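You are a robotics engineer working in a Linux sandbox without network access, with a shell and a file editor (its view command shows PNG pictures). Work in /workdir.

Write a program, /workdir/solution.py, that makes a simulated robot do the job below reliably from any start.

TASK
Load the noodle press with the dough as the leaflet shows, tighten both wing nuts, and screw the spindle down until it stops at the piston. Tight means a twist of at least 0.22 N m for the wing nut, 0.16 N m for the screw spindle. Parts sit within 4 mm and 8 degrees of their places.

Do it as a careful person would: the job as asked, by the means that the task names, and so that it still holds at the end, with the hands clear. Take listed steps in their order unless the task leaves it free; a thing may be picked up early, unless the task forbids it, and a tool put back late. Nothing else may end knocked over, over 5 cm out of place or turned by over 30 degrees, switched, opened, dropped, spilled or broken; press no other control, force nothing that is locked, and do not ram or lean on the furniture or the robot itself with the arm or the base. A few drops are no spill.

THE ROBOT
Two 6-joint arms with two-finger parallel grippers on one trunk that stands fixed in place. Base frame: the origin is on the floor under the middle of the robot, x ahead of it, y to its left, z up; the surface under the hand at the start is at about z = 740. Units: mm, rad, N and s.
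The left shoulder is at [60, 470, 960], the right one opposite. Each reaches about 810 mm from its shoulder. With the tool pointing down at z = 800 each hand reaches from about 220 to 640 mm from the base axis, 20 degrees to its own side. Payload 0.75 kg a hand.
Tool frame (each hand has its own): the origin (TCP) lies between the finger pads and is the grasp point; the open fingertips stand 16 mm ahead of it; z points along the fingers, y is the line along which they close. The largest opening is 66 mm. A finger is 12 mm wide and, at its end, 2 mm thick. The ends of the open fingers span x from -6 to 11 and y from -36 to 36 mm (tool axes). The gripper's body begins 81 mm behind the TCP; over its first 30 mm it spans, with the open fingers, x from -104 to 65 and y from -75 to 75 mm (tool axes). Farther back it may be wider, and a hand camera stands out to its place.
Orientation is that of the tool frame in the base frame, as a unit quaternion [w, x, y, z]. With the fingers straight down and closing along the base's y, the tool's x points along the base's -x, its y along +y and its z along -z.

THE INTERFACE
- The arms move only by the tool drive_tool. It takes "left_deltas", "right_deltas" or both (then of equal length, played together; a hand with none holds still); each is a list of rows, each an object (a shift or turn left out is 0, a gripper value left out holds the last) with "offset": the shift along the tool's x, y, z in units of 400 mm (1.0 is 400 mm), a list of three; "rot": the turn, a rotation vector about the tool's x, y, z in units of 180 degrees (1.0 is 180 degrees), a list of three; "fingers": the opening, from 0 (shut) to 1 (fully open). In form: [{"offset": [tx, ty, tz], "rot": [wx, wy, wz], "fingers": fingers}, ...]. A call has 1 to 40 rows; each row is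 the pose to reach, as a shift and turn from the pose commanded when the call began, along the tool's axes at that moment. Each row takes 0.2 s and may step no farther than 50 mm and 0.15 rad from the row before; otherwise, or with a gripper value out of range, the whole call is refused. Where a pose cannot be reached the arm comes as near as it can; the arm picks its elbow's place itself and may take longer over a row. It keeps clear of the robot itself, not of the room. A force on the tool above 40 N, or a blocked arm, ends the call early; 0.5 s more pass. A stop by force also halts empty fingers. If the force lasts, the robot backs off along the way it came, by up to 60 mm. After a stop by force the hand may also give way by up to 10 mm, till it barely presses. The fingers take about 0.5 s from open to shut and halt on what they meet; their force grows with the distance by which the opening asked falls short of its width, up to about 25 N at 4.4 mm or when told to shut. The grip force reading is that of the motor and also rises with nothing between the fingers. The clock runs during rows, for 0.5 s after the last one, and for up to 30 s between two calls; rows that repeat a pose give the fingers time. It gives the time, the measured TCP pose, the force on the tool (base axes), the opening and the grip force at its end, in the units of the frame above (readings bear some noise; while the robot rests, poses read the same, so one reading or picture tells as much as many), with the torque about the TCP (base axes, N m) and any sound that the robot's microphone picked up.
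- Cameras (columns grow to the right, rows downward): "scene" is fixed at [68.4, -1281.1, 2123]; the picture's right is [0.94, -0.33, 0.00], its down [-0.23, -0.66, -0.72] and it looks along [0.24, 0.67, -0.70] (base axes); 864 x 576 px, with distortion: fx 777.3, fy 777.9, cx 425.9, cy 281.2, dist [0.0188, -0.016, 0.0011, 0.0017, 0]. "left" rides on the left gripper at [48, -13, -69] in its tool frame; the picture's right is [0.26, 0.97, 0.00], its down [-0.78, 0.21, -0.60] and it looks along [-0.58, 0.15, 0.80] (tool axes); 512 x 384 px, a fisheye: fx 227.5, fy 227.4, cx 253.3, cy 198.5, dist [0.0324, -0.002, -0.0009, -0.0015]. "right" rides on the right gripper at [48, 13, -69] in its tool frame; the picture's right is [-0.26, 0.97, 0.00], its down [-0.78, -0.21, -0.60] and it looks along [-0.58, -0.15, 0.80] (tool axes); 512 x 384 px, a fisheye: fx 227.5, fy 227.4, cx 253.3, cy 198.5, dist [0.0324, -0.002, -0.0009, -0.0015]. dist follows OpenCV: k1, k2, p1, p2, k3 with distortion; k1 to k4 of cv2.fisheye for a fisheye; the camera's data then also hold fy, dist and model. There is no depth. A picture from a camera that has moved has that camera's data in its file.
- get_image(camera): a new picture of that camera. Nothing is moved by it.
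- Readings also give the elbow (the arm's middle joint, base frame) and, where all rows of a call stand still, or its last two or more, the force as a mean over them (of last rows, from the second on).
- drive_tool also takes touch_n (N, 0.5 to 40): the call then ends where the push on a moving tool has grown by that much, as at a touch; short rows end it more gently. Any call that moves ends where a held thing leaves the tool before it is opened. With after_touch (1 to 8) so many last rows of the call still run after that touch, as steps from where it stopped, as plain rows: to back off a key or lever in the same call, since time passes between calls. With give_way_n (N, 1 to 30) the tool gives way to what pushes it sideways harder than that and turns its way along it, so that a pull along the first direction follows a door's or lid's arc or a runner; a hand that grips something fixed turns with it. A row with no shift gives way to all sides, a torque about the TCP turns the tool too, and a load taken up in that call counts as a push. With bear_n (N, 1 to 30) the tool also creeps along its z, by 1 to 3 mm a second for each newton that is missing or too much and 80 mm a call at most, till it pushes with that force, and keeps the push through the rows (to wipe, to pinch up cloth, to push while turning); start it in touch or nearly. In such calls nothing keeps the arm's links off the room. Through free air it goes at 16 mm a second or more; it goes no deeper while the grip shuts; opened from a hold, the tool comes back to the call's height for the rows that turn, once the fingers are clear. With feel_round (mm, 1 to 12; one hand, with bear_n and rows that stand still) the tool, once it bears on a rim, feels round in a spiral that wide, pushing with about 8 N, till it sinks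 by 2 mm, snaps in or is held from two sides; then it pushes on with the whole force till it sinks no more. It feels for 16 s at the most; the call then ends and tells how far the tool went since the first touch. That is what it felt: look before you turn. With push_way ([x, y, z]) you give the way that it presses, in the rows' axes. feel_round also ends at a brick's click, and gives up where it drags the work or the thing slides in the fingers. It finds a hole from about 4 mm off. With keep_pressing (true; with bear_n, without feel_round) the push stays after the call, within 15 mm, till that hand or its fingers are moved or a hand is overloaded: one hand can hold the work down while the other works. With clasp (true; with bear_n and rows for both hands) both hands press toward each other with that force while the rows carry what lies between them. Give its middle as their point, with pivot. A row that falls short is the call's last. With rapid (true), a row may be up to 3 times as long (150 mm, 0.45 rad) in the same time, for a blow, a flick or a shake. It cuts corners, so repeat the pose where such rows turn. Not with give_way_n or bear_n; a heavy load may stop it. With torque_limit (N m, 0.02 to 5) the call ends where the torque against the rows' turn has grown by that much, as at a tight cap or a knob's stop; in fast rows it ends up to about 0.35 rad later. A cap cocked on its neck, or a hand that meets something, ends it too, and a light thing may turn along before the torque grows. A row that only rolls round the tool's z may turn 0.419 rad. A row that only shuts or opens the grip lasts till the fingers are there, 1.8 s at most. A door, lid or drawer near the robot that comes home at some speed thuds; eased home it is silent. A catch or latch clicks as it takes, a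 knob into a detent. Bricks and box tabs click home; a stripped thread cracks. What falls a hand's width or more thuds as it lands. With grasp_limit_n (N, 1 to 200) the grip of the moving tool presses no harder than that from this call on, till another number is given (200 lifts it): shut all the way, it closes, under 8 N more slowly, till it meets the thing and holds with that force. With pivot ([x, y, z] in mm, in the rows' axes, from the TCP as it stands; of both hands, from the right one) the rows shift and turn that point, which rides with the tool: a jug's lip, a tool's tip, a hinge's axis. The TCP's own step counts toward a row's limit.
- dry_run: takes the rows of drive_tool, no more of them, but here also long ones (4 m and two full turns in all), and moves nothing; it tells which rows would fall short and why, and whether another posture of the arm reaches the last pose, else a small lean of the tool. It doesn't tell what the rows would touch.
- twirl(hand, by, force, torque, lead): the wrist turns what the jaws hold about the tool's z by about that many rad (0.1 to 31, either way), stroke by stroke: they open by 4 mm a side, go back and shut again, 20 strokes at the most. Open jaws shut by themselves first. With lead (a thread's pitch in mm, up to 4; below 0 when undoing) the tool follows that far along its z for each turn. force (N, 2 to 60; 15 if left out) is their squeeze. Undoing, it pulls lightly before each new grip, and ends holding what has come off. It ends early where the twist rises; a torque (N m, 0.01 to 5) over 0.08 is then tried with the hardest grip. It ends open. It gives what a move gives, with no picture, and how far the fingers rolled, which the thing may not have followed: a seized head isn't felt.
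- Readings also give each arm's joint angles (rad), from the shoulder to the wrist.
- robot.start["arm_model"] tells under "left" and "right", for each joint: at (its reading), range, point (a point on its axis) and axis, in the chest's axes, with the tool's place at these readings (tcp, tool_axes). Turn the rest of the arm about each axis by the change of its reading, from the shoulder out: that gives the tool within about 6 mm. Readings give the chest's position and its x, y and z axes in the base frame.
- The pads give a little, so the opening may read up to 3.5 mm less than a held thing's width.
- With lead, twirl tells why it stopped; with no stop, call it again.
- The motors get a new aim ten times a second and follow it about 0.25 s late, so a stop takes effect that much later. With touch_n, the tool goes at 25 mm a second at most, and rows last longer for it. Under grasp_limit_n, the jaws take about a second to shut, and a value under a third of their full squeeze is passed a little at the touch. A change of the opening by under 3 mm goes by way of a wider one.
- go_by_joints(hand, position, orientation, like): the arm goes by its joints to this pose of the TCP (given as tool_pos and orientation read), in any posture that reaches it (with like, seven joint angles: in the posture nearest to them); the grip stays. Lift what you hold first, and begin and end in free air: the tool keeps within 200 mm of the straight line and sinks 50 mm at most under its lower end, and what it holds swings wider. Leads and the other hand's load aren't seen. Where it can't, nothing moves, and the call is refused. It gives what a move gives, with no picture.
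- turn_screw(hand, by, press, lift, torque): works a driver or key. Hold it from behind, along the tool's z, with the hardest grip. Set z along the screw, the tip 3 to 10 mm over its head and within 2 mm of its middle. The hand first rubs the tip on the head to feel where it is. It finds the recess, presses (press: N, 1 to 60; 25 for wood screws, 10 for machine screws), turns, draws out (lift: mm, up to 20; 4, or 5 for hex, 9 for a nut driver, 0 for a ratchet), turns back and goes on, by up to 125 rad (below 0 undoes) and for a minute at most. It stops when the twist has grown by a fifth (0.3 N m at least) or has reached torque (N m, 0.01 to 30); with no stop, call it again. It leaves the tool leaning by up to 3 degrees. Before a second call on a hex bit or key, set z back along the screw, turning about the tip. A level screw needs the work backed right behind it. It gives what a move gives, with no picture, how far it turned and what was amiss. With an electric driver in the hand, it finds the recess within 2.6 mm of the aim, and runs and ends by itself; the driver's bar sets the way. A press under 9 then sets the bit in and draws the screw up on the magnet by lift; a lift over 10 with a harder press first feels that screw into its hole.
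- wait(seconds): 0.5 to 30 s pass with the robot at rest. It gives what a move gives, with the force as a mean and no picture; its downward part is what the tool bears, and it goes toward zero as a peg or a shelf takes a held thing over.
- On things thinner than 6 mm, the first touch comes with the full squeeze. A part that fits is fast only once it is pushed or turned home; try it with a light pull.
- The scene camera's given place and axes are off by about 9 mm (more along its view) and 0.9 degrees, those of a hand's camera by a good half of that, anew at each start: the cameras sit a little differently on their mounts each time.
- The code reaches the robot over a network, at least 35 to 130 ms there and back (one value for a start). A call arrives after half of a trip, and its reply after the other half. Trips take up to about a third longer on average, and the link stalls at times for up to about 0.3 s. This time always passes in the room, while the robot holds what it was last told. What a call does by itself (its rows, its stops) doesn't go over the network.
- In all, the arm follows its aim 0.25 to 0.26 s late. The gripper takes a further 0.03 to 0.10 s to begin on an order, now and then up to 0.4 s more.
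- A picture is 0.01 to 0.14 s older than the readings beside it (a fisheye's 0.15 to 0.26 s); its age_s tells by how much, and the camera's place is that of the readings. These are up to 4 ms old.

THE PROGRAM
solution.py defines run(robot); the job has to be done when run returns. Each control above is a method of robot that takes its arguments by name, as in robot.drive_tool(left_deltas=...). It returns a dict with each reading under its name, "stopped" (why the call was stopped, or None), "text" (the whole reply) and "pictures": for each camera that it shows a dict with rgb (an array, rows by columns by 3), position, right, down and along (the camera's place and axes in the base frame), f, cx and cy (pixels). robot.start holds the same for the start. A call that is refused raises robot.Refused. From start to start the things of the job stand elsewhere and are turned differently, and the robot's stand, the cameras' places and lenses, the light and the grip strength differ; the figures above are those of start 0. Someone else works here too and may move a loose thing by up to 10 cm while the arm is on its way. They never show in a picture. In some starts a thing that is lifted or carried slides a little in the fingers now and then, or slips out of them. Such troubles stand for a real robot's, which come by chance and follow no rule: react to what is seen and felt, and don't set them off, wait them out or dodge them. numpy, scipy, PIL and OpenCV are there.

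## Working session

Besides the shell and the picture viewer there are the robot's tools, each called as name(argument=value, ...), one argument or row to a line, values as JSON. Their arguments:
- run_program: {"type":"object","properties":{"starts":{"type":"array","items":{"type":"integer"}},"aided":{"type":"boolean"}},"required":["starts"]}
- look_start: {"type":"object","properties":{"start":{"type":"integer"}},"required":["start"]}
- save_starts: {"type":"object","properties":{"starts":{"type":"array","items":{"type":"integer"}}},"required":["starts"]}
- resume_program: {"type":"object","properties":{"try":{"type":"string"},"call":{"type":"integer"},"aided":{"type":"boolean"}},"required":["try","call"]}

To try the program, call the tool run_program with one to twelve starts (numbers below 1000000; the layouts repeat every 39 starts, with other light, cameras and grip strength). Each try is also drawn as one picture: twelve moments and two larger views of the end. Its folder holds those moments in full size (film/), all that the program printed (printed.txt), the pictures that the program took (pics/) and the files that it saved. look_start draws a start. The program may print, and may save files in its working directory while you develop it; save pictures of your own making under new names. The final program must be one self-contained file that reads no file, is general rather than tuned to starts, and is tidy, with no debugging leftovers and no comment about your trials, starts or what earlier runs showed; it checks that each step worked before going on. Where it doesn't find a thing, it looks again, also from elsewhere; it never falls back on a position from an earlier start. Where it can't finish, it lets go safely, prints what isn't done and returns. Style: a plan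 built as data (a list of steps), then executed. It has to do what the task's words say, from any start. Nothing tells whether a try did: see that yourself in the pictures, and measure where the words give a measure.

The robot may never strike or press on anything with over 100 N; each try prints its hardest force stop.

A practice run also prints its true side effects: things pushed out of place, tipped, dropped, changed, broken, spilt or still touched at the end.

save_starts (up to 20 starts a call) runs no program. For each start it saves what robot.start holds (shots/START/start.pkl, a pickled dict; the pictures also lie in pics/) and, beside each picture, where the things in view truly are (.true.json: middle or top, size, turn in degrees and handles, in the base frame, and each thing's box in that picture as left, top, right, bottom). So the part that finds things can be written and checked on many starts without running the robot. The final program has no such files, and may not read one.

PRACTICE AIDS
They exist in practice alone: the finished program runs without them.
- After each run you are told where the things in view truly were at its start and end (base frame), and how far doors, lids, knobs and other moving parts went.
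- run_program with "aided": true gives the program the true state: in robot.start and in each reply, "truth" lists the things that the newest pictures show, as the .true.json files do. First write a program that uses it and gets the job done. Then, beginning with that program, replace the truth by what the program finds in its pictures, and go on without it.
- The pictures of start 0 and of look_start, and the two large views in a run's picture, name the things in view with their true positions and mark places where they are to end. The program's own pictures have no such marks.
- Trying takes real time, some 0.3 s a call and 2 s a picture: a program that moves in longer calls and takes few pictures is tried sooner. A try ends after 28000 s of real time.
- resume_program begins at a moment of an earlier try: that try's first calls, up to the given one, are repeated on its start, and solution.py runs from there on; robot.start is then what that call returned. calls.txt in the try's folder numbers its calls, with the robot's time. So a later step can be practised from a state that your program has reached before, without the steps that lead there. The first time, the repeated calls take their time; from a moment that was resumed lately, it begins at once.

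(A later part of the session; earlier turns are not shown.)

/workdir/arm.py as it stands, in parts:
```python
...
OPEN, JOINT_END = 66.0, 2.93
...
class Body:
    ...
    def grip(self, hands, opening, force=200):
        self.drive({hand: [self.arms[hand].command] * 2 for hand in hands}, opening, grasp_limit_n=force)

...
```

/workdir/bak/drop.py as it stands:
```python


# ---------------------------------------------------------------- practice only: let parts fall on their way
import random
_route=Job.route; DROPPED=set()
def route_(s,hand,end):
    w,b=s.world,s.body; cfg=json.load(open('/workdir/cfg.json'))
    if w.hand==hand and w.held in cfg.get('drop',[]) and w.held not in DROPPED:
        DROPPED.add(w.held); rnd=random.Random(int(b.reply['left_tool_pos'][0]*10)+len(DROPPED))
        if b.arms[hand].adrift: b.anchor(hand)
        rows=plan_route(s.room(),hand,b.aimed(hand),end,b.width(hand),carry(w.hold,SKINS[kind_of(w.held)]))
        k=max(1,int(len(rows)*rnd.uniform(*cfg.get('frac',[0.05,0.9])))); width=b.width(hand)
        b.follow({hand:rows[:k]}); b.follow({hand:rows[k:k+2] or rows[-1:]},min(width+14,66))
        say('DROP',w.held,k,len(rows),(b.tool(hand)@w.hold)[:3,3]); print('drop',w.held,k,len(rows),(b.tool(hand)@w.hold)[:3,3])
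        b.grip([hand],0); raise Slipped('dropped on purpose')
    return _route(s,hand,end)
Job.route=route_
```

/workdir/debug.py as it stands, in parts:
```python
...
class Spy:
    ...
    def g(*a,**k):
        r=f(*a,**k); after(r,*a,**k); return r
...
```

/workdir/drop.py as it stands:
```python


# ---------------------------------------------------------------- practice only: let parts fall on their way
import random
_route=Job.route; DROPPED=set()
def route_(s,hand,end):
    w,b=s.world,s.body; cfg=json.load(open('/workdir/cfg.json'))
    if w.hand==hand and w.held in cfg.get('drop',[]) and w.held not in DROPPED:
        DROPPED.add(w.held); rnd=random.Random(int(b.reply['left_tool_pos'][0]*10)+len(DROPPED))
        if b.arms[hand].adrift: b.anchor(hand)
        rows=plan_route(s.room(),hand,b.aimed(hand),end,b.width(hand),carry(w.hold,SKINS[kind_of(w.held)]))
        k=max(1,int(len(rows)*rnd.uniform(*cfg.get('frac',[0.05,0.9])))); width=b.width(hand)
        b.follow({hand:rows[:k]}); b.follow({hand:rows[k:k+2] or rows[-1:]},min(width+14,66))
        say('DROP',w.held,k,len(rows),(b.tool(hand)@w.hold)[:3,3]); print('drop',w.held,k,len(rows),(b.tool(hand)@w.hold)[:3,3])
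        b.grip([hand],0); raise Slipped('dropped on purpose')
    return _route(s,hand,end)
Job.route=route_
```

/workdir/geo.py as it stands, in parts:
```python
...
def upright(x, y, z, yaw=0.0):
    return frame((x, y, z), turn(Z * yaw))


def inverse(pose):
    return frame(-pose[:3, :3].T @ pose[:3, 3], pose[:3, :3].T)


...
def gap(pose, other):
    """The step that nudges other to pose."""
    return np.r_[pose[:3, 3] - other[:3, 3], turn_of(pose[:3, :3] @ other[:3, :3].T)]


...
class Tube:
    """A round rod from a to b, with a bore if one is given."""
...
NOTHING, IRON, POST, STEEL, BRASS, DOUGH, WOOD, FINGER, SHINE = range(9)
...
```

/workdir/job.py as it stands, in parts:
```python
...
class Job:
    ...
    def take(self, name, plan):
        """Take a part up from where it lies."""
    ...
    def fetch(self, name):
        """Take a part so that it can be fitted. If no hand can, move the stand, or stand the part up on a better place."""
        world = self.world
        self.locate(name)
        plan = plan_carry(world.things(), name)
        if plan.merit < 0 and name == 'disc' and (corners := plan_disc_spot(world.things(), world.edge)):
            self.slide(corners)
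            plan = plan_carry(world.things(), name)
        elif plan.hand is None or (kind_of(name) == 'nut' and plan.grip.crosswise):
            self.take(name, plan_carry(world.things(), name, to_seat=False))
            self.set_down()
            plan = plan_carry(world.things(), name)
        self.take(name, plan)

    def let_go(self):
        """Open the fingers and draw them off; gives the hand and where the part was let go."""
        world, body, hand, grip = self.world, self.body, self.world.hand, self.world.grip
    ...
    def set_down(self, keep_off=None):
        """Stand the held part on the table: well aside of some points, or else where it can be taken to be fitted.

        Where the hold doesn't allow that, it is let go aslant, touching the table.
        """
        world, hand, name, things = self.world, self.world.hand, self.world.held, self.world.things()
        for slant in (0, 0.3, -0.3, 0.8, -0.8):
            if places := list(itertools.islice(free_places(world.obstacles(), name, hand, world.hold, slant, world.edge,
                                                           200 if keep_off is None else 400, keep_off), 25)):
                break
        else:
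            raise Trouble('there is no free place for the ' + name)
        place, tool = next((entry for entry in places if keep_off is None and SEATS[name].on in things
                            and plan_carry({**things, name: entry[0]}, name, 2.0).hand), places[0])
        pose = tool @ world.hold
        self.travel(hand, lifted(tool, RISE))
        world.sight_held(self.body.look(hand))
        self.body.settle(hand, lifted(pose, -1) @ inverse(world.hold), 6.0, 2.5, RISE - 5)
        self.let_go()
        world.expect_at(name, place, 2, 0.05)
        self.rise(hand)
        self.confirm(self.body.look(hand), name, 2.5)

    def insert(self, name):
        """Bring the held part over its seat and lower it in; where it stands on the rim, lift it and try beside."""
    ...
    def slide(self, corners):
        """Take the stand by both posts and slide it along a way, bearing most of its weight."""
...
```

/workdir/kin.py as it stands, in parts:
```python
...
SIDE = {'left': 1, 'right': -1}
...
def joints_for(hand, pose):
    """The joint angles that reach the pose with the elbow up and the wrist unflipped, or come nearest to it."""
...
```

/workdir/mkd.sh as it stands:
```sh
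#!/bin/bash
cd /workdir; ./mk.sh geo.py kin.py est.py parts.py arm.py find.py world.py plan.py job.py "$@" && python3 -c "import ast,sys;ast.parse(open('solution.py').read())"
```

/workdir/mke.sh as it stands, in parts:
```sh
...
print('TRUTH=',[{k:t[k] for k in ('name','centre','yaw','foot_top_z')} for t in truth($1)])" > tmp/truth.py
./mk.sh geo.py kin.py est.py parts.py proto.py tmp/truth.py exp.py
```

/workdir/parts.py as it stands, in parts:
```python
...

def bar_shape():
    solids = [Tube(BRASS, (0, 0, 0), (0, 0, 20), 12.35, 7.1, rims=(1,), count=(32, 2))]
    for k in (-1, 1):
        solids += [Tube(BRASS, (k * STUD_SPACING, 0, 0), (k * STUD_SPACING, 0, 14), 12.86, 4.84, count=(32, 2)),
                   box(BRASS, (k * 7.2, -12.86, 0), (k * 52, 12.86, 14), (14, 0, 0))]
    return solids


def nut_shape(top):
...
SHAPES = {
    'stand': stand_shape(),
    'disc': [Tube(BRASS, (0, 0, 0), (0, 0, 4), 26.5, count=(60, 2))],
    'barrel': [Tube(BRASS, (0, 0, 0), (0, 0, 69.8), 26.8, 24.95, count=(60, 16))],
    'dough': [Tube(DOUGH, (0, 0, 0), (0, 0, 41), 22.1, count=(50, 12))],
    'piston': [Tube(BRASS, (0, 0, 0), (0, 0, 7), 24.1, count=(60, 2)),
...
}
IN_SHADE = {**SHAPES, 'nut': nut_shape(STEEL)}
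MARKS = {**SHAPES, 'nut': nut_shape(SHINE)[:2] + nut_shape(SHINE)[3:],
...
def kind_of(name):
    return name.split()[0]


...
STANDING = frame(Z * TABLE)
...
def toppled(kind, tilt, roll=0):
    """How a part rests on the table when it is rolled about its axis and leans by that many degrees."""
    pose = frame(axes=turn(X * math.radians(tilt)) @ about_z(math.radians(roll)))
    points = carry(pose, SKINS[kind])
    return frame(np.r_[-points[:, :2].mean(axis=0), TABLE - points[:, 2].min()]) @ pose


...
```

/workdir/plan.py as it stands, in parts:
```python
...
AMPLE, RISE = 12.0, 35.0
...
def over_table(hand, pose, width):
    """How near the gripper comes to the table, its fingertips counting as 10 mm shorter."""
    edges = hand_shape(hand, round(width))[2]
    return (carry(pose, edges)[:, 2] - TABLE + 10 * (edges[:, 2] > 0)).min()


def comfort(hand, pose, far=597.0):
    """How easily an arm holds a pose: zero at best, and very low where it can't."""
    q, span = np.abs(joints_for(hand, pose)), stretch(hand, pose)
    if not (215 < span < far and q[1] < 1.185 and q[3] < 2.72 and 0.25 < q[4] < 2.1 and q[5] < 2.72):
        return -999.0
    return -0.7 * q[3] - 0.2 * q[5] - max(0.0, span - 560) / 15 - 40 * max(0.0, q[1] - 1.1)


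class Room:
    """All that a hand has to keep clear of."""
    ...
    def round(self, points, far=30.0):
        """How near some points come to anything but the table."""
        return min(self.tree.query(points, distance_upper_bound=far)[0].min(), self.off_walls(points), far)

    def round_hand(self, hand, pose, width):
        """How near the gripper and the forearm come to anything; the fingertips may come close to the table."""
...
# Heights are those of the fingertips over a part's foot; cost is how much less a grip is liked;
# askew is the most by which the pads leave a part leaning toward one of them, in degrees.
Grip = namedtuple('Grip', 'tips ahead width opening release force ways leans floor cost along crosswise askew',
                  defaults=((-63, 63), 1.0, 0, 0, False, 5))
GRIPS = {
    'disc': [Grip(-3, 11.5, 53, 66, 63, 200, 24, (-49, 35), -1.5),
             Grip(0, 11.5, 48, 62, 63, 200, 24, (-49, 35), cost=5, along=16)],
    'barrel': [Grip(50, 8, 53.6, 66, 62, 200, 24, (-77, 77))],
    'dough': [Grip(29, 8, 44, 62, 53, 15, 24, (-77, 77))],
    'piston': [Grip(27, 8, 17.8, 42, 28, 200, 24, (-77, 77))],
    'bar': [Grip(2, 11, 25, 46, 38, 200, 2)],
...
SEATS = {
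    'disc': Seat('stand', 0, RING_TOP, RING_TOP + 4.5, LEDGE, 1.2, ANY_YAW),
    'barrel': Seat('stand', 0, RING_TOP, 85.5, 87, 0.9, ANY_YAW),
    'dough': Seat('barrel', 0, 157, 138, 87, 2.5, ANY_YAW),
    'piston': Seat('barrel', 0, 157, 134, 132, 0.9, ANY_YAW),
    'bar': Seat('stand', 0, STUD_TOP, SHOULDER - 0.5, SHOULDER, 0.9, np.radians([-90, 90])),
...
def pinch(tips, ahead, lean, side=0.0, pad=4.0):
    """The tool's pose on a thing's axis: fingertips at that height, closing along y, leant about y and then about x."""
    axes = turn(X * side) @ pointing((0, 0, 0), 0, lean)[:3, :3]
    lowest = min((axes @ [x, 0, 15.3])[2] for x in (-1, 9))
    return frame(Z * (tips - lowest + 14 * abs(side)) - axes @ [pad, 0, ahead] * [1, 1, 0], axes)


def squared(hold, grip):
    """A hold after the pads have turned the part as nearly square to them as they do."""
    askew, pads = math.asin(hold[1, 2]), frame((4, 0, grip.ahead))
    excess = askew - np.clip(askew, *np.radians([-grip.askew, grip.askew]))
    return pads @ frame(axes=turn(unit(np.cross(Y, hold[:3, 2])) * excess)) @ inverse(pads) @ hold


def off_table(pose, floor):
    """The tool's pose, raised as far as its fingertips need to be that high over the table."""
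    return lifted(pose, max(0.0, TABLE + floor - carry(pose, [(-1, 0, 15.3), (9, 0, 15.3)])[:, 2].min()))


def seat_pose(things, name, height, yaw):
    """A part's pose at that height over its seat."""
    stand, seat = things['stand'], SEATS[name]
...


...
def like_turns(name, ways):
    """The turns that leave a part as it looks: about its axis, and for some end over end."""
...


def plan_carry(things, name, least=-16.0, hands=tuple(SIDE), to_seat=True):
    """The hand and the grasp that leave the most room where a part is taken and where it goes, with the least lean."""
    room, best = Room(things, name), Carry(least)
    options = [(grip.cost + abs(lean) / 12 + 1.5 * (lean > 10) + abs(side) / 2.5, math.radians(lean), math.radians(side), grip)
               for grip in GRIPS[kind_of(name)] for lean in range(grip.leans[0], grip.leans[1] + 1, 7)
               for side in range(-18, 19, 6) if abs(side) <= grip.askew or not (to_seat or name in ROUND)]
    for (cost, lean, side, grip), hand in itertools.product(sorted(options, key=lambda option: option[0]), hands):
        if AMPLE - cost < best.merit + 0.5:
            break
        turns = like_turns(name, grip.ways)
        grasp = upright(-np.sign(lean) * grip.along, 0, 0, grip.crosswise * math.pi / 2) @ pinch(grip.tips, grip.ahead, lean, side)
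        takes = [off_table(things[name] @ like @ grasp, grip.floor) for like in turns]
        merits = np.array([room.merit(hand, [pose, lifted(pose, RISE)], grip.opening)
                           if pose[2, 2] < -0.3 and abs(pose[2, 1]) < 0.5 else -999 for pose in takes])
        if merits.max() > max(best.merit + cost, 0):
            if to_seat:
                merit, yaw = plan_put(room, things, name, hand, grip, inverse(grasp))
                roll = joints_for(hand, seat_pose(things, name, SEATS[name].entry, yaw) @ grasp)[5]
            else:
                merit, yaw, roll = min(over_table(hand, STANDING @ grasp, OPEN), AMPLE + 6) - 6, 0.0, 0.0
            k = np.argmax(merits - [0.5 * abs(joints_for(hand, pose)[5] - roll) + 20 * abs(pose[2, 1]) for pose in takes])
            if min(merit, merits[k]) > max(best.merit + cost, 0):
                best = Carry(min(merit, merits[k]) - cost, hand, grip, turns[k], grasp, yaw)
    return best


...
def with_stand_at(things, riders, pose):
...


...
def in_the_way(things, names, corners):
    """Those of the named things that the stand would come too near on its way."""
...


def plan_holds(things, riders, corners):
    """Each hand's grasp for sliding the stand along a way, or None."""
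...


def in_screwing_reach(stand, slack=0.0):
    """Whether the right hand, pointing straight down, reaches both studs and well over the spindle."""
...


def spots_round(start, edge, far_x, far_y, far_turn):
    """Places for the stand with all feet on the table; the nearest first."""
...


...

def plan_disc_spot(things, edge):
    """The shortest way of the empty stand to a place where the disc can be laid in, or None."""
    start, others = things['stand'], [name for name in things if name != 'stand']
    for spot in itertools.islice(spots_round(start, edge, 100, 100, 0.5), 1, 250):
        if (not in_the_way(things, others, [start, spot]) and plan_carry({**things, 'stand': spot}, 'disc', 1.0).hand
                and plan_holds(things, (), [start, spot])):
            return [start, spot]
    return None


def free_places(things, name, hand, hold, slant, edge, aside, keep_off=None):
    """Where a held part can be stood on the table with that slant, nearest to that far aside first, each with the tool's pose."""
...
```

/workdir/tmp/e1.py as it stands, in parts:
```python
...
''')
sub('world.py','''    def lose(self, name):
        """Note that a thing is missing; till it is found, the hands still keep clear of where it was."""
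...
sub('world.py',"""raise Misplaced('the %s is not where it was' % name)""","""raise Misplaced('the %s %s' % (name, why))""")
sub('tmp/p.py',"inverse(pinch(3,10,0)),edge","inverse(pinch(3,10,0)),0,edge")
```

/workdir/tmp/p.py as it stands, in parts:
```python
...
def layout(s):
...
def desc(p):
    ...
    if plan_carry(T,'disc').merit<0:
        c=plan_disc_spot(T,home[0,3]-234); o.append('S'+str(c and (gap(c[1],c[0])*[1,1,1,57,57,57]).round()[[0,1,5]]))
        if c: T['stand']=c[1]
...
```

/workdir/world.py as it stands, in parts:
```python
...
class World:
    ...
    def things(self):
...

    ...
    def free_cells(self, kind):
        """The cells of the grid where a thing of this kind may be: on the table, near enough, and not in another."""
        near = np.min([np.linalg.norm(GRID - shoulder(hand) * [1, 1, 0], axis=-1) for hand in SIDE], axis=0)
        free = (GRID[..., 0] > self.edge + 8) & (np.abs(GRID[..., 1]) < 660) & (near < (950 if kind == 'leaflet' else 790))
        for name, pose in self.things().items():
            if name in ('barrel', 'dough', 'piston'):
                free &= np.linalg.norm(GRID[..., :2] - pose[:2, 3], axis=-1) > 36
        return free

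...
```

View /workdir/tmp/m.png

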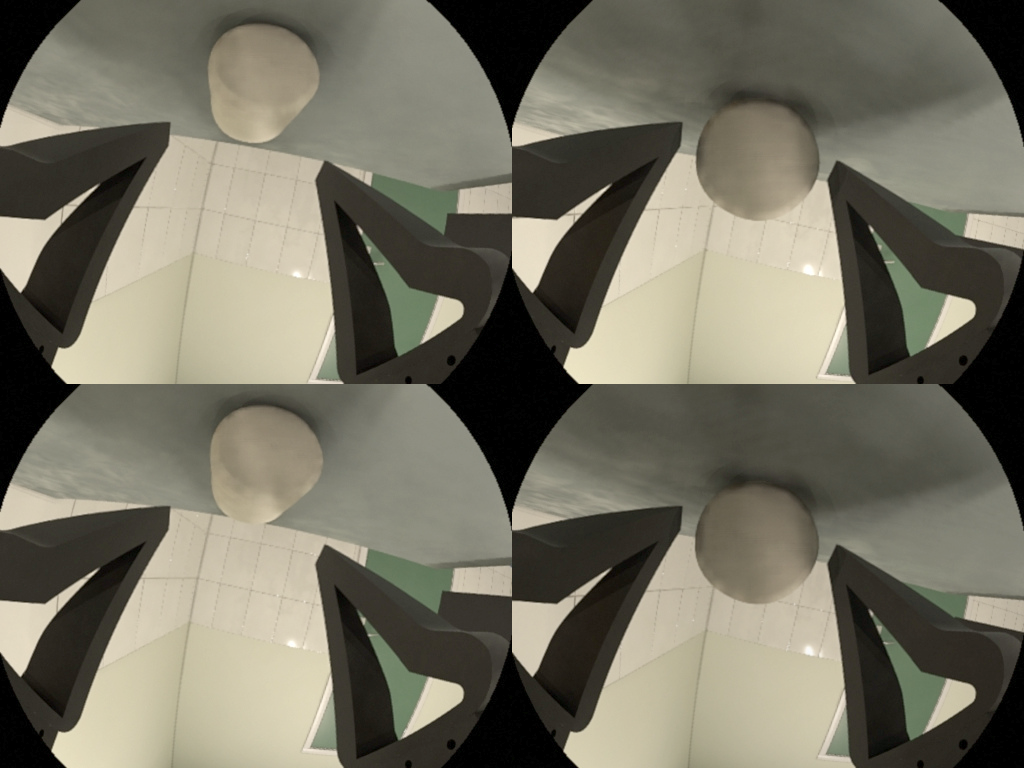

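```bash
cd /workdir; sed -n 75,433p geo.py
```

```text
def across(axis):
    u = unit(np.cross(axis, X if abs(axis[0]) < 0.9 else Y))
    return u, np.cross(axis, u)


# ---------------------------------------------------------------- solids

class Tube:
    """A round rod from a to b, with a bore if one is given."""

    def __init__(self, stuff, a, b, radius, bore=0.0, rims=(0, 1), count=None):
        self.stuff, self.a, self.b = stuff, np.array(a, float), np.array(b, float)
        self.radius, self.bore, self.rims = radius, bore, rims
        self.length = np.linalg.norm(self.b - self.a)
        self.axis = (self.b - self.a) / self.length
        self.round, self.long = count or (int(np.clip(2.5 * radius, 16, 60)), int(np.clip(self.length / 3.5, 2, 20)))

    def hit(self, eye, rays):
        start = eye - self.a
        height, climb = start @ self.axis, rays @ self.axis
        climb = np.where(np.abs(climb) < 1e-9, 1e-9, climb)
        ends = -height / climb, (self.length - height) / climb
        flat = start - height * self.axis
        a, b = np.maximum(1 - climb ** 2, 1e-12), rays @ flat

        def span(radius):
            square = b * b - a * (flat @ flat - radius * radius)
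            root = np.sqrt(np.maximum(square, 0))
            return np.where(square > 0, (-b - root) / a, np.inf), np.where(square > 0, (-b + root) / a, -np.inf)

        near, far = span(self.radius)
        near, far = np.maximum(near, np.minimum(*ends)), np.minimum(far, np.maximum(*ends))
        if self.bore:
            enter, leave = span(self.bore)
            near = np.where((near > enter) & (near < leave), leave, near)
        return np.where((near < far) & (near > 0), near, np.inf)

    def outline(self, eye):
        u, v = across(self.axis)
        angles = np.arange(self.round)[:, None] * 2 * math.pi / self.round
        out, along = np.cos(angles) * u + np.sin(angles) * v, np.cos(angles) * v - np.sin(angles) * u
        points, ways = [], []
        for rim in self.rims:
            for radius in (self.radius, self.bore):
                if radius:
                    points.append((self.a, self.b)[rim] + radius * out)
                    ways.append(along)
        flat = eye - self.a
        flat = flat - (flat @ self.axis) * self.axis
        cosine = min(self.radius / (np.linalg.norm(flat) + 1e-9), 1.0)
        steps = (np.arange(self.long)[:, None] + 0.5) / self.long * self.length * self.axis
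        for sign in (-1, 1):
            side = cosine * unit(flat) + sign * math.sqrt(1 - cosine ** 2) * np.cross(self.axis, unit(flat))
            points.append(self.a + steps + self.radius * side)
            ways.append(np.tile(self.axis, (self.long, 1)))
        return np.vstack(points), np.vstack(ways)


class Ball:
    def __init__(self, stuff, centre, radius, count=24):
        self.stuff, self.centre, self.radius, self.count = stuff, np.array(centre, float), radius, count

    def hit(self, eye, rays):
        start = eye - self.centre
        b = rays @ start
        square = b * b - start @ start + self.radius ** 2
        near = -b - np.sqrt(np.maximum(square, 0))
        return np.where((square > 0) & (near > 0), near, np.inf)

    def outline(self, eye):
        distance = np.linalg.norm(eye - self.centre)
        axis, sine = (eye - self.centre) / distance, min(self.radius / distance, 1.0)
        u = unit(np.cross(axis, [0.3, 0.9, 0.01]))
        v = np.cross(axis, u)
        angles = np.arange(self.count)[:, None] * 2 * math.pi / max(self.count, 1)
        out = np.cos(angles) * u + np.sin(angles) * v
        return self.centre + self.radius * (sine * axis + math.sqrt(1 - sine ** 2) * out), np.cross(axis, out)


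class Hull:
    """The convex hull of some corners; lines are the (corner, corner, samples) that show as edges."""

    def __init__(self, stuff, corners, lines=()):
        self.stuff, self.corners = stuff, np.array(corners, float)
        self.faces = np.unique(np.round(ConvexHull(self.corners).equations, 6), axis=0)
        points, ways = [np.zeros((0, 3))], [np.zeros((0, 3))]
        for i, j, count in lines:
            a, b = self.corners[i], self.corners[j]
            points.append(a + (np.arange(count)[:, None] + 0.5) / count * (b - a))
            ways.append(np.tile(unit(b - a), (count, 1)))
        self.points, self.ways = np.vstack(points), np.vstack(ways)

    def hit(self, eye, rays):
        height, climb = self.faces[:, :3] @ eye + self.faces[:, 3], rays @ self.faces[:, :3].T
        reach = -height / np.where(np.abs(climb) < 1e-9, 1e-9, climb)
        near = np.where(climb < 0, reach, -np.inf).max(axis=1)
        far = np.where(climb >= 0, reach, np.inf).min(axis=1)
        return np.where((near < far) & (near > 0), near, np.inf)

    def outline(self, eye):
        return self.points, self.ways


class Placed:
    """A solid at a pose."""

    def __init__(self, solid, pose):
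        self.stuff, self.solid, self.pose, self.back = solid.stuff, solid, pose, inverse(pose)

    def hit(self, eye, rays):
        return self.solid.hit(carry(self.back, eye), rays @ self.pose[:3, :3])

    def outline(self, eye):
        points, ways = self.solid.outline(carry(self.back, eye))
        return carry(self.pose, points), ways @ self.back[:3, :3]


def box(stuff, low, high, counts=(0, 0, 0)):
    corners = [[(low, high)[k >> axis & 1][axis] for axis in range(3)] for k in range(8)]
    lines = [(k, k | 1 << axis, counts[axis]) for axis in range(3) for k in range(8) if counts[axis] and not k >> axis & 1]
    return Hull(stuff, corners, lines)


def cast(scene, eye, rays):
    """Depth and stuff of what each ray meets first; scene is a list of (solids, pose)."""
    depth, stuff = np.full(len(rays), np.inf), np.zeros(len(rays), int)
    for solids, pose in scene:
        own_eye, own_rays = carry(inverse(pose), eye), rays @ pose[:3, :3]
        for solid in solids:
            reach = solid.hit(own_eye, own_rays)
            stuff = np.where(reach < depth, solid.stuff, stuff)
            depth = np.minimum(depth, reach)
    return depth, stuff


NOTHING, IRON, POST, STEEL, BRASS, DOUGH, WOOD, FINGER, SHINE = range(9)


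# ---------------------------------------------------------------- pictures

class Picture:
    """A camera's picture with its lens; all geometry here is in the camera's own frame."""

    def __init__(self, shot):
        self.rgb = np.asarray(shot['rgb'])
        self.focus, self.middle = np.array([shot['f'], shot.get('fy', shot['f'])]), np.array([shot['cx'], shot['cy']])
        self.lens, self.fisheye = np.array(shot.get('dist', np.zeros(5)), float), shot.get('model') == 'fisheye'
        axes = Rotation.from_matrix(np.column_stack([shot['right'], shot['down'], shot['along']])).as_matrix()
        self.told = frame(shot['position'], axes)
        self.colour = cv2.GaussianBlur(self.rgb.astype(np.float32), (0, 0), 0.6)
        self.glare = cv2.dilate((self.colour @ GREY > 243).astype(np.float32), np.ones((7, 7)))
        self.height, self.width = self.rgb.shape[:2]

    def pixels(self, points):
        points = np.atleast_2d(points)
        k = self.lens
        if self.fisheye:
            side = np.hypot(points[:, 0], points[:, 1]) + 1e-9
            angle = np.arctan2(side, points[:, 2])
            s = np.minimum(angle, 1.6) ** 2
            flat = points[:, :2] * (angle * (1 + s * (k[0] + s * (k[1] + s * (k[2] + s * k[3])))) / side)[:, None]
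        else:
            x, y = (points[:, :2] / np.maximum(points[:, 2:], 1e-6)).T
            s = np.minimum(x * x + y * y, 2.0)
            grow = 1 + s * (k[0] + s * (k[1] + s * k[4]))
            flat = np.column_stack([x * grow + 2 * k[2] * x * y + k[3] * (s + 2 * x * x),
                                    y * grow + 2 * k[3] * x * y + k[2] * (s + 2 * y * y)])
        return flat * self.focus + self.middle

    def rays(self, pixels):
        pixels = np.atleast_2d(pixels).astype(float)
        flat = (pixels - self.middle) / self.focus
        if not self.fisheye:
            for _ in range(4):
                flat = flat + (pixels - self.pixels(np.column_stack([flat, np.ones(len(flat))]))) / self.focus
            return unit(np.column_stack([flat, np.ones(len(flat))]))
        bent = np.linalg.norm(flat, axis=1) + 1e-9
        angle, k = bent, self.lens
        for _ in range(4):
            s = angle ** 2
            angle = bent / (1 + s * (k[0] + s * (k[1] + s * (k[2] + s * k[3]))))
        return np.column_stack([flat * (np.sin(angle) / bent)[:, None], np.cos(angle)])

    def inside(self, pixels, margin=3):
        good = np.all((pixels > margin) & (pixels < [self.width - 1 - margin, self.height - 1 - margin]), axis=-1)
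        if self.fisheye:
            good &= np.linalg.norm(pixels - self.middle, axis=-1) < 250 - margin
        return good

    def sample(self, pixels):
        flat = pixels.reshape(-1, 2).T[::-1]
        planes = [map_coordinates(self.colour[:, :, c], flat, order=1, mode='nearest') for c in range(3)]
        return np.stack(planes, axis=-1).reshape(pixels.shape[:-1] + (3,))


def outline_of(solids, eye):
    parts = [solid.outline(eye) for solid in solids]
    return np.vstack([p[0] for p in parts]), np.vstack([p[1] for p in parts])


class Edges:
    """The visible edge points of a model at a pose, with what lies on either side of each."""

    def __init__(self, picture, solids, pose, others=()):
        points, ways = outline_of(solids, inverse(pose)[:3, 3])
        seen = carry(pose, points)
        pixels = picture.pixels(seen)
        along = picture.pixels(seen + 0.05 * ways @ pose[:3, :3].T) - pixels
        index = np.flatnonzero(picture.inside(pixels) & (seen[:, 2] > 0))
        points, seen, pixels, along = points[index], seen[index], pixels[index], unit(along[index])
        normals = np.column_stack([-along[:, 1], along[:, 0]])
        scene, distance = [(solids, pose)] + list(others), np.linalg.norm(seen, axis=1)
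        probes = np.vstack([pixels + s * normals for s in (-1.5, -0.15, 0.15, 1.5)])
        depth, stuff = (a.reshape(4, -1) for a in cast(scene, np.zeros(3), picture.rays(probes)))
        near = np.minimum(depth, distance + 400)
        visible = np.maximum(near[1], near[2]) > distance - 0.6
        kink = np.abs(near[0] + near[3] - 2 * distance) > 0.7 * 1.5 * distance / picture.focus[0]
        keep = visible & ((kink & (stuff[0] != DOUGH)) | (stuff[0] != stuff[3]))
        self.index, self.points, self.pixels, self.normals = index[keep], points[keep], pixels[keep], normals[keep]
        self.behind, self.ahead = stuff[0, keep], stuff[3, keep]
        self.gleam = 1.0 * (self.ahead == BRASS) - (self.behind == BRASS)


GREY = np.array([0.3, 0.5, 0.2])
YELLOW = np.array([0.6, 0.4, -1.0])
RED = np.array([1.2, -0.8, -0.4])


def contrast_rule(behind, ahead):
    """The colour change expected across an edge from one stuff to another; zero where it may be any."""
    if behind == ahead:
        return np.zeros(3)
    for stuff, colour in ((FINGER, -GREY), (BRASS, YELLOW), (WOOD, RED), (DOUGH, GREY), (SHINE, GREY), (IRON, -GREY)):
        if stuff in (behind, ahead):
            if stuff == IRON and POST in (behind, ahead):
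                break
            return colour if stuff == ahead else -colour
    return np.zeros(3)


RULES = np.array([[contrast_rule(a, b) for b in range(9)] for a in range(9)])


def edge_scores(picture, edges, offsets):
    """How much each place along each edge point's normal looks like that edge, from 0 toward 1."""
    along = edges.normals[:, None, ::-1] * [1, -1]
    line = edges.pixels[:, None] + offsets[None, :, None] * edges.normals[:, None]
    wide = np.concatenate([line[:, :1] - np.array([1.0, 0.5])[:, None] * edges.normals[:, None], line,
                           line[:, -1:] + np.array([0.5, 1.0])[:, None] * edges.normals[:, None]], axis=1)
    colours = sum(picture.sample(wide + k * along) for k in (-1, 0, 1)) / 3
    change = colours[:, 4:] - colours[:, :-4]
    rule = RULES[edges.behind, edges.ahead]
    score = np.where(rule.any(axis=1)[:, None], np.einsum('nsc,nc->ns', change, rule),
                     np.linalg.norm(change, axis=2) / math.sqrt(3))
    score = np.maximum(score, map_coordinates(picture.glare, line.T[::-1], order=0).T * edges.gleam[:, None] * (change @ GREY))
    level = (colours[:, 2:-2] @ GREY).mean(axis=1, keepdims=True)
    return np.maximum(score, 0) / (0.1 * level + 6) * picture.inside(line, 1)


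def match(picture, edges, reach):
    """For each edge point the shift along its normal to the edge in the picture, and how sure that is."""
    offsets = np.arange(-math.ceil(reach) - 0.5, math.ceil(reach) + 0.6, 0.5)
    score = edge_scores(picture, edges, offsets)
    before, here, after = score[:, :-2], score[:, 1:-1], score[:, 2:]
    merit = np.where((here >= before) & (here > after), here / (1 + here), 0) * np.exp(-(offsets[1:-1] / reach) ** 2)
    rows, best = np.arange(len(score)), merit.argmax(axis=1)
    a, b, c = before[rows, best], here[rows, best], after[rows, best]
    shift = offsets[1:-1][best] + 0.25 * (a - c) / np.minimum(a - 2 * b + c, -1e-9) * (merit[rows, best] > 0)
    return shift, np.where(merit[rows, best] > 0, b * b / (0.25 + b * b), 0)


def fit(picture, solids, pose, spread, others=(), reaches=(6, 4, 3, 2, 2), anchor=None):
    """Refine a model's pose in the camera's frame to the picture's edges.

    spread is a 6 x k matrix whose columns are the steps (as for nudge) that the pose may be off from the anchor,
    one standard deviation each. Gives the pose, the share of edge points that agree, and their information matrix.
    """
    anchor = pose if anchor is None else anchor
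    state = np.linalg.lstsq(spread, gap(pose, anchor), rcond=None)[0]
    share, information = 0.0, np.zeros((6, 6))
    for reach in reaches:
        pose = nudge(anchor, spread @ state)
        edges = Edges(picture, solids, pose, others)
        if len(edges.points) < 8:
            return pose, 0.0, np.zeros((6, 6))
        shift, sure = match(picture, edges, reach)
        slope = slopes(picture, edges, pose)
        lever, step = slope @ spread, np.zeros(len(state))
        for width in (reach, reach / 2, max(reach / 3, 0.7), max(reach / 4, 0.6)):
            weight = sure / (1 + ((shift - lever @ step) / width) ** 2) ** 2 / 1.5 ** 2
            step = np.linalg.solve(lever.T * weight @ lever + np.eye(len(state)), lever.T * weight @ shift - state)
        state = state + step
        share = float(np.mean(sure * (np.abs(shift - lever @ step) < 1.0)))
        information = slope.T * weight @ slope
    return nudge(anchor, spread @ state), share, information


def slopes(picture, edges, pose):
    """How far each edge point moves along its normal, in pixels, for a nudge of the pose."""
    seen = carry(pose, edges.points)
    shift = np.column_stack([np.sum((picture.pixels(seen + 0.01 * axis) - edges.pixels) * edges.normals, axis=1)
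                             for axis in (X, Y, Z)]) / 0.01
    return np.hstack([shift, np.cross(seen - pose[:3, 3], shift)])


def search(picture, solids, pose, steps, others=()):
    """Of the pose nudged by each of the steps, the one whose edges agree best with the picture, and how well."""
    edges = Edges(picture, solids, pose, others)
    if len(edges.points) < 8:
        return pose, 0.0
    pick = np.linspace(0, len(edges.points) - 1, min(len(edges.points), 220)).astype(int)
    arms = edges.points[pick] @ pose[:3, :3].T
    turned = np.einsum('kij,nj->kni', Rotation.from_rotvec(steps[:, 3:]).as_matrix(), arms)
    pixels = picture.pixels((turned + (pose[:3, 3] + steps[:, :3])[:, None]).reshape(-1, 3)).reshape(len(steps), -1, 2)
    good = picture.inside(pixels)
    cols, rows = (np.clip(np.rint(pixels[..., k]).astype(int), 0, n - 1) for k, n in enumerate((picture.width, picture.height)))
    soft = cv2.GaussianBlur(picture.colour, (0, 0), 1.2)
    level = 0.1 * soft @ GREY + 6
    slope_x, slope_y = (cv2.Sobel(soft, cv2.CV_32F, *way) / (2.5 * level[..., None]) for way in ((1, 0), (0, 1)))
    normals, rule = edges.normals[pick].astype(np.float32), RULES[edges.behind, edges.ahead][pick]
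    change = slope_x[rows, cols] * normals[:, :1] + slope_y[rows, cols] * normals[:, 1:]
    score = np.where(rule.any(axis=1), np.einsum('knc,nc->kn', change, rule), 0.6 * np.linalg.norm(change, axis=2) / math.sqrt(3))
    score = np.where(picture.glare[rows, cols], np.maximum(score, edges.gleam[pick] * (change @ GREY)), score)
    merit = np.mean(good * score / (1 + np.abs(score)), axis=1)
    return nudge(pose, steps[merit.argmax()]), float(merit.max())


def lattice(*ranges):
    """All sums of one step from each range; a range is (six-vector, how far either way, how many values)."""
    steps = np.zeros((1, 6))
    for way, far, count in ranges:
        steps = (steps[:, None] + np.linspace(-far, far, count)[:, None] * way).reshape(-1, 6)
    return steps


def shift_of(way):
    return np.r_[way, 0, 0, 0]


def spin_of(axis):
    return np.r_[0, 0, 0, axis]


def hunt(picture, solids, pose, spread, others=(), budget=9000):
    """Search three standard deviations round a pose, along the ways that show most in the picture; then fit."""
    edges = Edges(picture, solids, pose, others)
    if len(edges.points) < 12:
        return pose, 0.0, np.zeros((6, 6))
    _, sizes, ways = np.linalg.svd(slopes(picture, edges, pose) @ spread / math.sqrt(len(edges.points)), full_matrices=False)
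    halves, best = np.floor(2.0 * sizes + 0.3), pose
    while halves.any():
        used = halves.copy()
        while np.prod(2 * used + 1) > budget:
            used = np.floor(used * 0.9)
        steps = lattice(*[(spread @ way, 1.5 * half / size, int(2 * count + 1))
                          for way, size, half, count in zip(ways, sizes, halves, used) if count])
        best, _ = search(picture, solids, best, steps, others)
        halves = np.where(used < halves, np.ceil(halves / (used + 1)), 0) if np.any(used < halves) else 0 * halves
    return fit(picture, solids, best, 3 * spread, others, (4, 3, 2, 2), pose)
```

```bash
cd /workdir; for r in runs/03[0-9]_* runs/041_*; do awk -v r=$(basename $r) '/STEP/{s=$4" "$5" "$6" "$7" "$8" "$9} /TRUE/{split($0,a,"TRUE"); last=a[2]} /STOPPED.*left the tool/{printf "%s %s [%s] %s last%s\n", r,$1,s,$6" "$7,last; n=3} n>0&&/TRUE/{split($0,a,"TRUE"); print "      then",$3,$4,a[2]; n=0}' $r/trace.txt 2>/dev/null; done | cut -c1-170; ls runs | cut -d_ -f1 | uniq -c | tail -13 | tr '\n' ' '
```

```text
031_start21 #89 [3 put the dough into the] row 4 last [350.0, 422.0] z0.0 yaw-100.0 tilt0
      then sight dough  [420.0, -33.0] z87.0 yaw-145.0 tilt0
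032_start8 #193 [8 tighten the first wing nut] row 8 last [323.0, 9.0] z201.0 yaw175.0 tilt0
      then rider nut  [322.0, 9.0] z200.0 yaw4.0 tilt0
032_start8 #246 [8 tighten the first wing nut] row 9 last [322.0, 9.0] z198.0 yaw175.0 tilt0
      then rider nut  [322.0, 9.0] z197.0 yaw21.0 tilt0
032_start8 #418 [10 tighten the second wing nut] row 5 last [310.0, -112.0] z197.0 yaw168.0 tilt0
      then rider nut  [310.0, -112.0] z195.0 yaw93.0 tilt0
033_start0 #258 [9 set the second wing nut] row 2 last [411.0, -137.0] z217.0 yaw74.0 tilt0
      then rider nut  [410.0, -139.0] z202.0 yaw74.0 tilt0
034_start65 #73 [3 put the dough into the] row 2 last [640.0, 256.0] z-6.0 yaw173.0 tilt29
      then sight dough  [656.0, 270.0] z0.0 yaw176.0 tilt0
035_start64 #375 [12 set the spindle into the] row 1 last [537.0, 164.0] z-4.0 yaw-4.0 tilt5
      then sight spindle  [537.0, 164.0] z-4.0 yaw-4.0 tilt5
035_start68 #40 [2 lay the disc in the] row 5 last [605.0, 294.0] z40.0 yaw75.0 tilt0
      then sight disc  [607.0, 294.0] z40.0 yaw74.0 tilt0
036_start70 #48 [2 lay the disc in the] row 7 last [470.0, 20.0] z109.0 yaw172.0 tilt1
      then rider disc  [469.0, 21.0] z83.0 yaw168.0 tilt0
036_start70 #62 [3 stand the barrel on the] row 10 last [540.0, 178.0] z29.0 yaw-4.0 tilt1
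      then sight barrel  [415.0, 288.0] z-4.0 yaw-26.0 tilt90
036_start71 #43 [2 lay the disc in the] row 6 last [647.0, 334.0] z75.0 yaw61.0 tilt0
      then rider disc  [520.0, 119.0] z69.0 yaw180.0 tilt93
037_start44 #100 [7 t    ] row 7 last [514.0, 287.0] z34.0 yaw23.0 tilt0
      then sight spindle  [516.0, 287.0] z0.0 yaw20.0 tilt0
037_start44 #129 [8 t    ] row 19 last [340.0, 65.0] z31.0 yaw-8.0 tilt0
038_start66 #144 [4 put the dough into the] row 5 last [414.0, -67.0] z0.0 yaw-74.0 tilt0
      then sight dough  [408.0, -70.0] z0.0 yaw-84.0 tilt0
038_start81 #80 [3 stand the barrel on the] row 5 last [483.0, 216.0] z0.0 yaw136.0 tilt0
      then sight barrel  [480.0, 217.0] z0.0 yaw136.0 tilt0
038_start82 #99 [4 put the dough into the] row 5 last [290.0, -57.0] z0.0 yaw172.0 tilt0
      then sight dough  [302.0, -70.0] z0.0 yaw166.0 tilt0
038_start83 #40 [2 lay the disc in the] row 5 last [493.0, 342.0] z40.0 yaw113.0 tilt0
      then sight disc  [494.0, 344.0] z40.0 yaw111.0 tilt0
038_start83 #110 [4 put the dough into the] row 5 last [545.0, 449.0] z0.0 yaw86.0 tilt0
      then sight dough  [543.0, 448.0] z0.0 yaw86.0 tilt0
039_start109 #63 [3 stand the barrel on the] row 5 last [542.0, 176.0] z0.0 yaw-4.0 tilt0
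      then sight barrel  [542.0, 179.0] z0.0 yaw-3.0 tilt0
039_start89 #42 [2 lay the disc in the] row 10 last [532.0, 306.0] z73.0 yaw77.0 tilt1
      then sight disc  [512.0, 280.0] z20.0 yaw97.0 tilt160
041_start59 #90 [4 put the dough into the] row 8 last [381.0, 428.0] z36.0 yaw51.0 tilt0
      then sight dough  [393.0, 398.0] z0.0 yaw57.0 tilt0
      8 030       4 031       4 032       4 033       8 034       8 035      12 036       4 037       8 038      12 039      12 040      12 041      10 042 
```

```bash
cd /workdir; cp *.py bak/; cat > tmp/e3.py <<'E'
import sys; sys.path.insert(0,'tmp'); from sub import sub
sub('geo.py',"NOTHING, IRON, POST, STEEL, BRASS, DOUGH, WOOD, FINGER, SHINE = range(9)","STUFFS = NOTHING, IRON, POST, STEEL, BRASS, DOUGH, SHADED_DOUGH, WOOD, FINGER, SHINE = range(10)")
sub('geo.py',"for b in range(9)] for a in range(9)])","for b in STUFFS] for a in STUFFS])")
sub('geo.py',"(kink & (stuff[0] != DOUGH))","(kink & ~np.isin(stuff[0], (DOUGH, SHADED_DOUGH)))")
sub('parts.py',"IN_SHADE = {**SHAPES, 'nut': nut_shape(STEEL)}","IN_SHADE = {**SHAPES, 'nut': nut_shape(STEEL), 'dough': dough_shape(SHADED_DOUGH)}")
sub('parts.py',"    'dough': [Tube(DOUGH, (0, 0, 0), (0, 0, 41), 22.1, count=(50, 12))],","    'dough': dough_shape(DOUGH),")
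sub('parts.py',"def bar_shape():","""def dough_shape(stuff):
    return [Tube(stuff, (0, 0, 0), (0, 0, 41), 22.1, count=(50, 12))]


def bar_shape():""")
sub('world.py',"""            if name in ('barrel', 'dough', 'piston'):
                free &=""","""            if kind_of(name) in ('barrel', 'dough', 'piston', 'nut'):
                free &=""")
sub('plan.py','''# askew is the most by which the pads leave a part leaning toward one of them, in degrees.
Grip = namedtuple('Grip', 'tips ahead width opening release force ways leans floor cost along crosswise askew',
                  defaults=((-63, 63), 1.0, 0, 0, False, 5))''',
'''# askew is the most by which the pads leave a part leaning toward one of them, in degrees;
# rocks is the slant from which the part rocks upright when it is let go on the table.
Grip = namedtuple('Grip', 'tips ahead width opening release force ways leans floor cost along crosswise askew rocks',
                  defaults=((-63, 63), 1.0, 0, 0, False, 5, 0.0))''')
sub('plan.py',"[Grip(27, 8, 17.8, 42, 28, 200, 24, (-77, 77))]","[Grip(27, 8, 17.8, 42, 28, 200, 24, (-112, 112), rocks=0.8)]")
sub('plan.py',"""                merit, yaw, roll = min(over_table(hand, STANDING @ grasp, OPEN), AMPLE + 6) - 6, 0.0, 0.0
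""","""                standing = STANDING @ pinch(grip.tips, grip.ahead, lean - np.clip(lean, -grip.rocks, grip.rocks))
                merit, yaw, roll = min(over_table(hand, standing, OPEN), AMPLE + 6) - 6, 0.0, 0.0
""")
sub('plan.py','''def plan_disc_spot(things, edge):
    """The shortest way of the empty stand to a place where the disc can be laid in, or None."""
    start, others = things['stand'], [name for name in things if name != 'stand']
    for spot in itertools.islice(spots_round(start, edge, 100, 100, 0.5), 1, 250):
        if (not in_the_way(things, others, [start, spot]) and plan_carry({**things, 'stand': spot}, 'disc', 1.0).hand
                and plan_holds(things, (), [start, spot])):
            return [start, spot]
    return None
''','''def plan_way_aside(things, riders, edge, name, to_seat):
    """The stand's shortest way to a place where it lets a part be taken, or be fitted too; or None.

    Once the barrel is filled, it stays within reach for screwing.
    """
    start, others = things['stand'], [other for other in things if other != 'stand' and other not in riders]
    if name in riders or not plan_carry({other: things[other] for other in others}, name, to_seat=False).hand:
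        return None
    spots = (spot for spot in spots_round(start, edge, 160, 160, 0.5) if 'piston' not in riders or in_screwing_reach(spot))
    for spot in itertools.islice((spot for spot in spots if not in_the_way(things, others, [start, spot])), 1, 400):
        if (plan_carry(with_stand_at(things, riders, spot), name, 1.0 if to_seat else -4.0, to_seat=to_seat).hand
                and plan_holds(things, riders, [start, spot])):
            return [start, spot]
    return None
''')
sub('job.py','''        plan = plan_carry(world.things(), name)
        if plan.merit < 0 and name == 'disc' and (corners := plan_disc_spot(world.things(), world.edge)):
            self.slide(corners)
            plan = plan_carry(world.things(), name)
        elif plan.hand is None or (kind_of(name) == 'nut' and plan.grip.crosswise):
            self.take(name, plan_carry(world.things(), name, to_seat=False))
            self.set_down()
            plan = plan_carry(world.things(), name)
        self.take(name, plan)
''','''        plan = plan_carry(world.things(), name)
        at_hand = bool(plan.hand or plan_carry(world.things(), name, to_seat=False).hand)
        if not at_hand or (name == 'disc' and plan.merit < 0):
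            if corners := plan_way_aside(world.things(), world.riders, world.edge, name, at_hand):
                self.slide(corners)
                plan = plan_carry(world.things(), name)
        if plan.hand is None or (kind_of(name) == 'nut' and plan.grip.crosswise):
            self.take(name, plan_carry(world.things(), name, to_seat=False))
            self.set_down()
            plan = plan_carry(world.things(), name)
        self.take(name, plan)
''')
sub('tmp/p.py',"plan_disc_spot(T,home[0,3]-234)","plan_way_aside(T,(),home[0,3]-234,'disc',True)")
E
python3 tmp/e3.py; cat > tmp/w6.py <<'E'
import sys; sys.path.insert(0,'/workdir'); sys.path.insert(0,'/workdir/tmp')
from p import *
def lying(kind,x,y,yaw,tilt): return upright(x,y,0,yaw)@toppled(kind,tilt)
def test(s,name,pose,riders,T=None):
    T=T or layout(s); edge=T['stand'][0,3]-234
    for n in riders: T[n]=seat_pose(T,n,SEATS[n].rest,0)
    T[name]=pose; t=time.time(); p=plan_carry(T,name); q=plan_carry(T,name,to_seat=False); o=[desc(p),desc(q)]
    if not q.hand:
        c=plan_way_aside(T,riders,edge,name,False); o.append(c and (gap(c[1],c[0])*[1,1,1,57,57,57]).round()[[0,1,5]])
        if c: T=with_stand_at(T,riders,c[1]); p=plan_carry(T,name); q=plan_carry(T,name,to_seat=False); o+=[desc(p),desc(q)]
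    if q.hand and not p.hand:
        for sl in (0,.3,-.3,.8,-.8):
            pl=next(free_places(T,name,q.hand,squared(inverse(q.grasp),q.grip),sl,edge,200),None)
            if pl: o.append(f'slant {sl} {pl[0][:2,3]}'); break
    print(s,name,*o,f't{time.time()-t:.0f}',flush=True)
R=['disc','barrel','dough']
if sys.argv[1]=='a':
  for yaw in range(0,360,45): test(1,'piston',lying('piston',283,-143,math.radians(yaw),112),R)
else:
  for yaw in range(0,360,90): test(6,'piston',lying('piston',487,-20,math.radians(yaw),112),R)
  test(6,'piston',upright(470,20,740),R)
E
export OMP_NUM_THREADS=1; (timeout 500 python3 tmp/w6.py a > tmp/pa.txt 2>&1 &); timeout 500 python3 tmp/w6.py b; cat tmp/pa.txt; timeout 60 python3 tmp/p.py 16 27
```

```text
6 piston r-0/-56 r-0/-56 t0
6 piston NONE NONE None t34
6 piston NONE NONE [80.  0. 14.] NONE l-4/-91 slant -0.8 [370. 200.] t9
6 piston NONE NONE [ 0. 60.  0.] r-9/91 r-2/-91 t2
6 piston NONE NONE [ 80. -20.   0.] l7/-42 l10/-14 t3
1 piston r4/-70 r4/-70 t0
1 piston r6/-63 r6/-63 t0
1 piston r6/-63 r6/-63 t0
1 piston l3/-63 l3/-63 t0
1 piston l5/-63 l5/-63 t0
1 piston r-5/-84 r-2/-84 t1
1 piston NONE NONE None t0
1 piston r-5/-84 r-3/-91 t0
16 S[  0.   0. -14.] l3/-49(17,46) r11/-7(9,28) r10/-21(12,1) r11/7(11,7) | 2 -60,-40,-14 | r12/0(13,2) r11/-7(18,9) r12/0(12,2) l7/-49(15,1)  t 3 0 1
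27 S[  0.   0. -14.] l2/-49(47,41) r5/63(10,6) r10/-21(10,17) r10/-14(10,8) | 2 -120,-40,-14 | r12/0(18,3) r11/0(20,25) r12/0(12,0) l-0/35H(15,0)  t 4 10 1
```

```bash
cd /workdir; cat > tmp/w1.py <<'E'
import sys; sys.path.insert(0,'/workdir'); sys.path.insert(0,'/workdir/tmp')
from p import *
T=layout(1); T['piston']=upright(283,-143,0,math.radians(270))@toppled('piston',112); print(T['piston'].round(2))
room=Room(T,'piston'); g=GRIPS['piston'][0]
for lean in (-112,-98,-84,84,98,112):
    grasp=pinch(g.tips,g.ahead,math.radians(lean)); o=[]
    for h in SIDE:
        takes=[off_table(T['piston']@l@grasp,g.floor) for l in like_turns('piston',24)]
        p=min(takes,key=lambda p:p[2,2]); o+=[h,round(comfort(h,p),1),round(room.round_hand(h,p,g.opening),1),joints_for(h,p).round(1)]
    print(lean,*o,round(over_table('right',STANDING@pinch(g.tips,g.ahead,math.radians(lean)-np.clip(math.radians(lean),-.8,.8)),OPEN),1))
E
python3 tmp/w1.py
```

```text
[[  -0.     -0.37   -0.93  296.66]
 [  -1.      0.      0.   -143.  ]
 [   0.      0.93   -0.37  764.97]
 [   0.      0.      0.      1.  ]]
-112 left -999.0 10.9 [ 1.2  1.3  0.3 -0.   1.5  1.2] right -0.2 10.9 [1.  0.5 1.9 0.  0.7 1. ] -30.1
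-98 left -999.0 -14.8 [ 1.3  1.3  0.3 -0.2  1.5  1.3] right -0.6 -14.8 [ 1.1  0.5  2.  -0.4  0.6  1.5] 7.4
-84 left -999.0 -35.2 [ 1.4  1.4  0.3 -0.5  1.4  1.4] right -1.1 -35.2 [ 1.2  0.5  2.1 -1.   0.6  2.1] 37.1
84 left -999.0 -71.5 [ 1.4  1.4  0.3 -0.5  1.4 -1.7] right -0.9 -71.5 [ 1.3  0.5  2.1 -1.   0.6 -1. ] 37.0
98 left -999.0 -35.0 [ 1.3  1.3  0.3 -0.2  1.5 -1.8] right -0.6 -35.0 [ 1.1  0.5  2.1 -0.4  0.5 -1.6] 35.5
112 left -999.0 -2.9 [ 1.2  1.3  0.3 -0.   1.5 -1.9] right -0.4 -2.9 [ 1.   0.5  2.   0.   0.7 -2.1] 10.1
```

```bash
cd /workdir; cat > tmp/e4.py <<'E'
import sys; sys.path.insert(0,'tmp'); from sub import sub
sub('plan.py','''in degrees;
# rocks is the slant from which the part rocks upright when it is let go on the table.
Grip = namedtuple('Grip', 'tips ahead width opening release force ways leans floor cost along crosswise askew rocks',
                  defaults=((-63, 63), 1.0, 0, 0, False, 5, 0.0))''','''in degrees.
Grip = namedtuple('Grip', 'tips ahead width opening release force ways leans floor cost along crosswise askew',
                  defaults=((-63, 63), 1.0, 0, 0, False, 5))''')
sub('plan.py',"(-112, 112), rocks=0.8)]","(-112, 112)), Grip(11, 10, 48.2, 64, 58, 200, 24, (133, 161))]")
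sub('plan.py',"""                standing = STANDING @ pinch(grip.tips, grip.ahead, lean - np.clip(lean, -grip.rocks, grip.rocks))
                merit, yaw, roll = min(over_table(hand, standing, OPEN), AMPLE + 6) - 6, 0.0, 0.0
""","""                merit, yaw, roll = np.clip(over_table(hand, STANDING @ grasp, OPEN) - 6, 1, AMPLE), 0.0, 0.0
""")
sub('job.py',"for slant in (0, 0.3, -0.3, 0.8, -0.8):","for slant in (0, 0.3, -0.3, 0.8, -0.8, 1.57, -1.57):")
sub('job.py',"Where the hold doesn't allow that, it is let go aslant, touching the table.","Where the hold doesn't allow that, it is let go on the table aslant, to rock upright or to lie there.")
sub('tmp/w6.py',"(0,.3,-.3,.8,-.8)","(0,.3,-.3,.8,-.8,1.57,-1.57)")
sub('tmp/w6.py',"  test(6,'piston',upright(470,20,740),R)","  test(28,'piston',upright(382,-100,0)@toppled('piston',180),R)")
sub('plan.py',"1.0 if to_seat else -4.0","1.0 if to_seat else -13.0")
E
python3 tmp/e4.py; export OMP_NUM_THREADS=1; (timeout 500 python3 tmp/w6.py a > tmp/pa.txt 2>&1 &); timeout 500 python3 tmp/w6.py b; cat tmp/pa.txt
```

```text
6 piston r-0/-56 r-4/-56 t0
6 piston NONE NONE [-40.  40.   0.] NONE r-8/-105 slant -1.57 [ 400. -200.] t3
6 piston NONE NONE [-20.  40.   0.] NONE r-12/133 slant 1.57 [ 400. -200.] t2
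6 piston NONE NONE [-40.  40.   0.] NONE r-8/-112 slant -1.57 [ 400. -200.] t3
28 piston NONE l-12/133 slant 1.57 [370. 200.] t1
1 piston r4/-70 r-4/-56 t0
1 piston r6/-63 r-4/-56 t0
1 piston r6/-63 r-4/-56 t0
1 piston l3/-63 l-4/-63 t0
1 piston l5/-63 l-4/-56 t0
1 piston r-5/-84 r-6/-77 t1
1 piston NONE l-8/-112 slant -1.57 [370. 200.] t2
1 piston r-5/-84 r-6/-84 t0
```

```bash
cd /workdir; ./mkd.sh debug.py drop.py; echo '{"last":5,"drop":["dough","piston"],"frac":[0.25,0.75]}' > cfg.json
```

```text
(no output)
```

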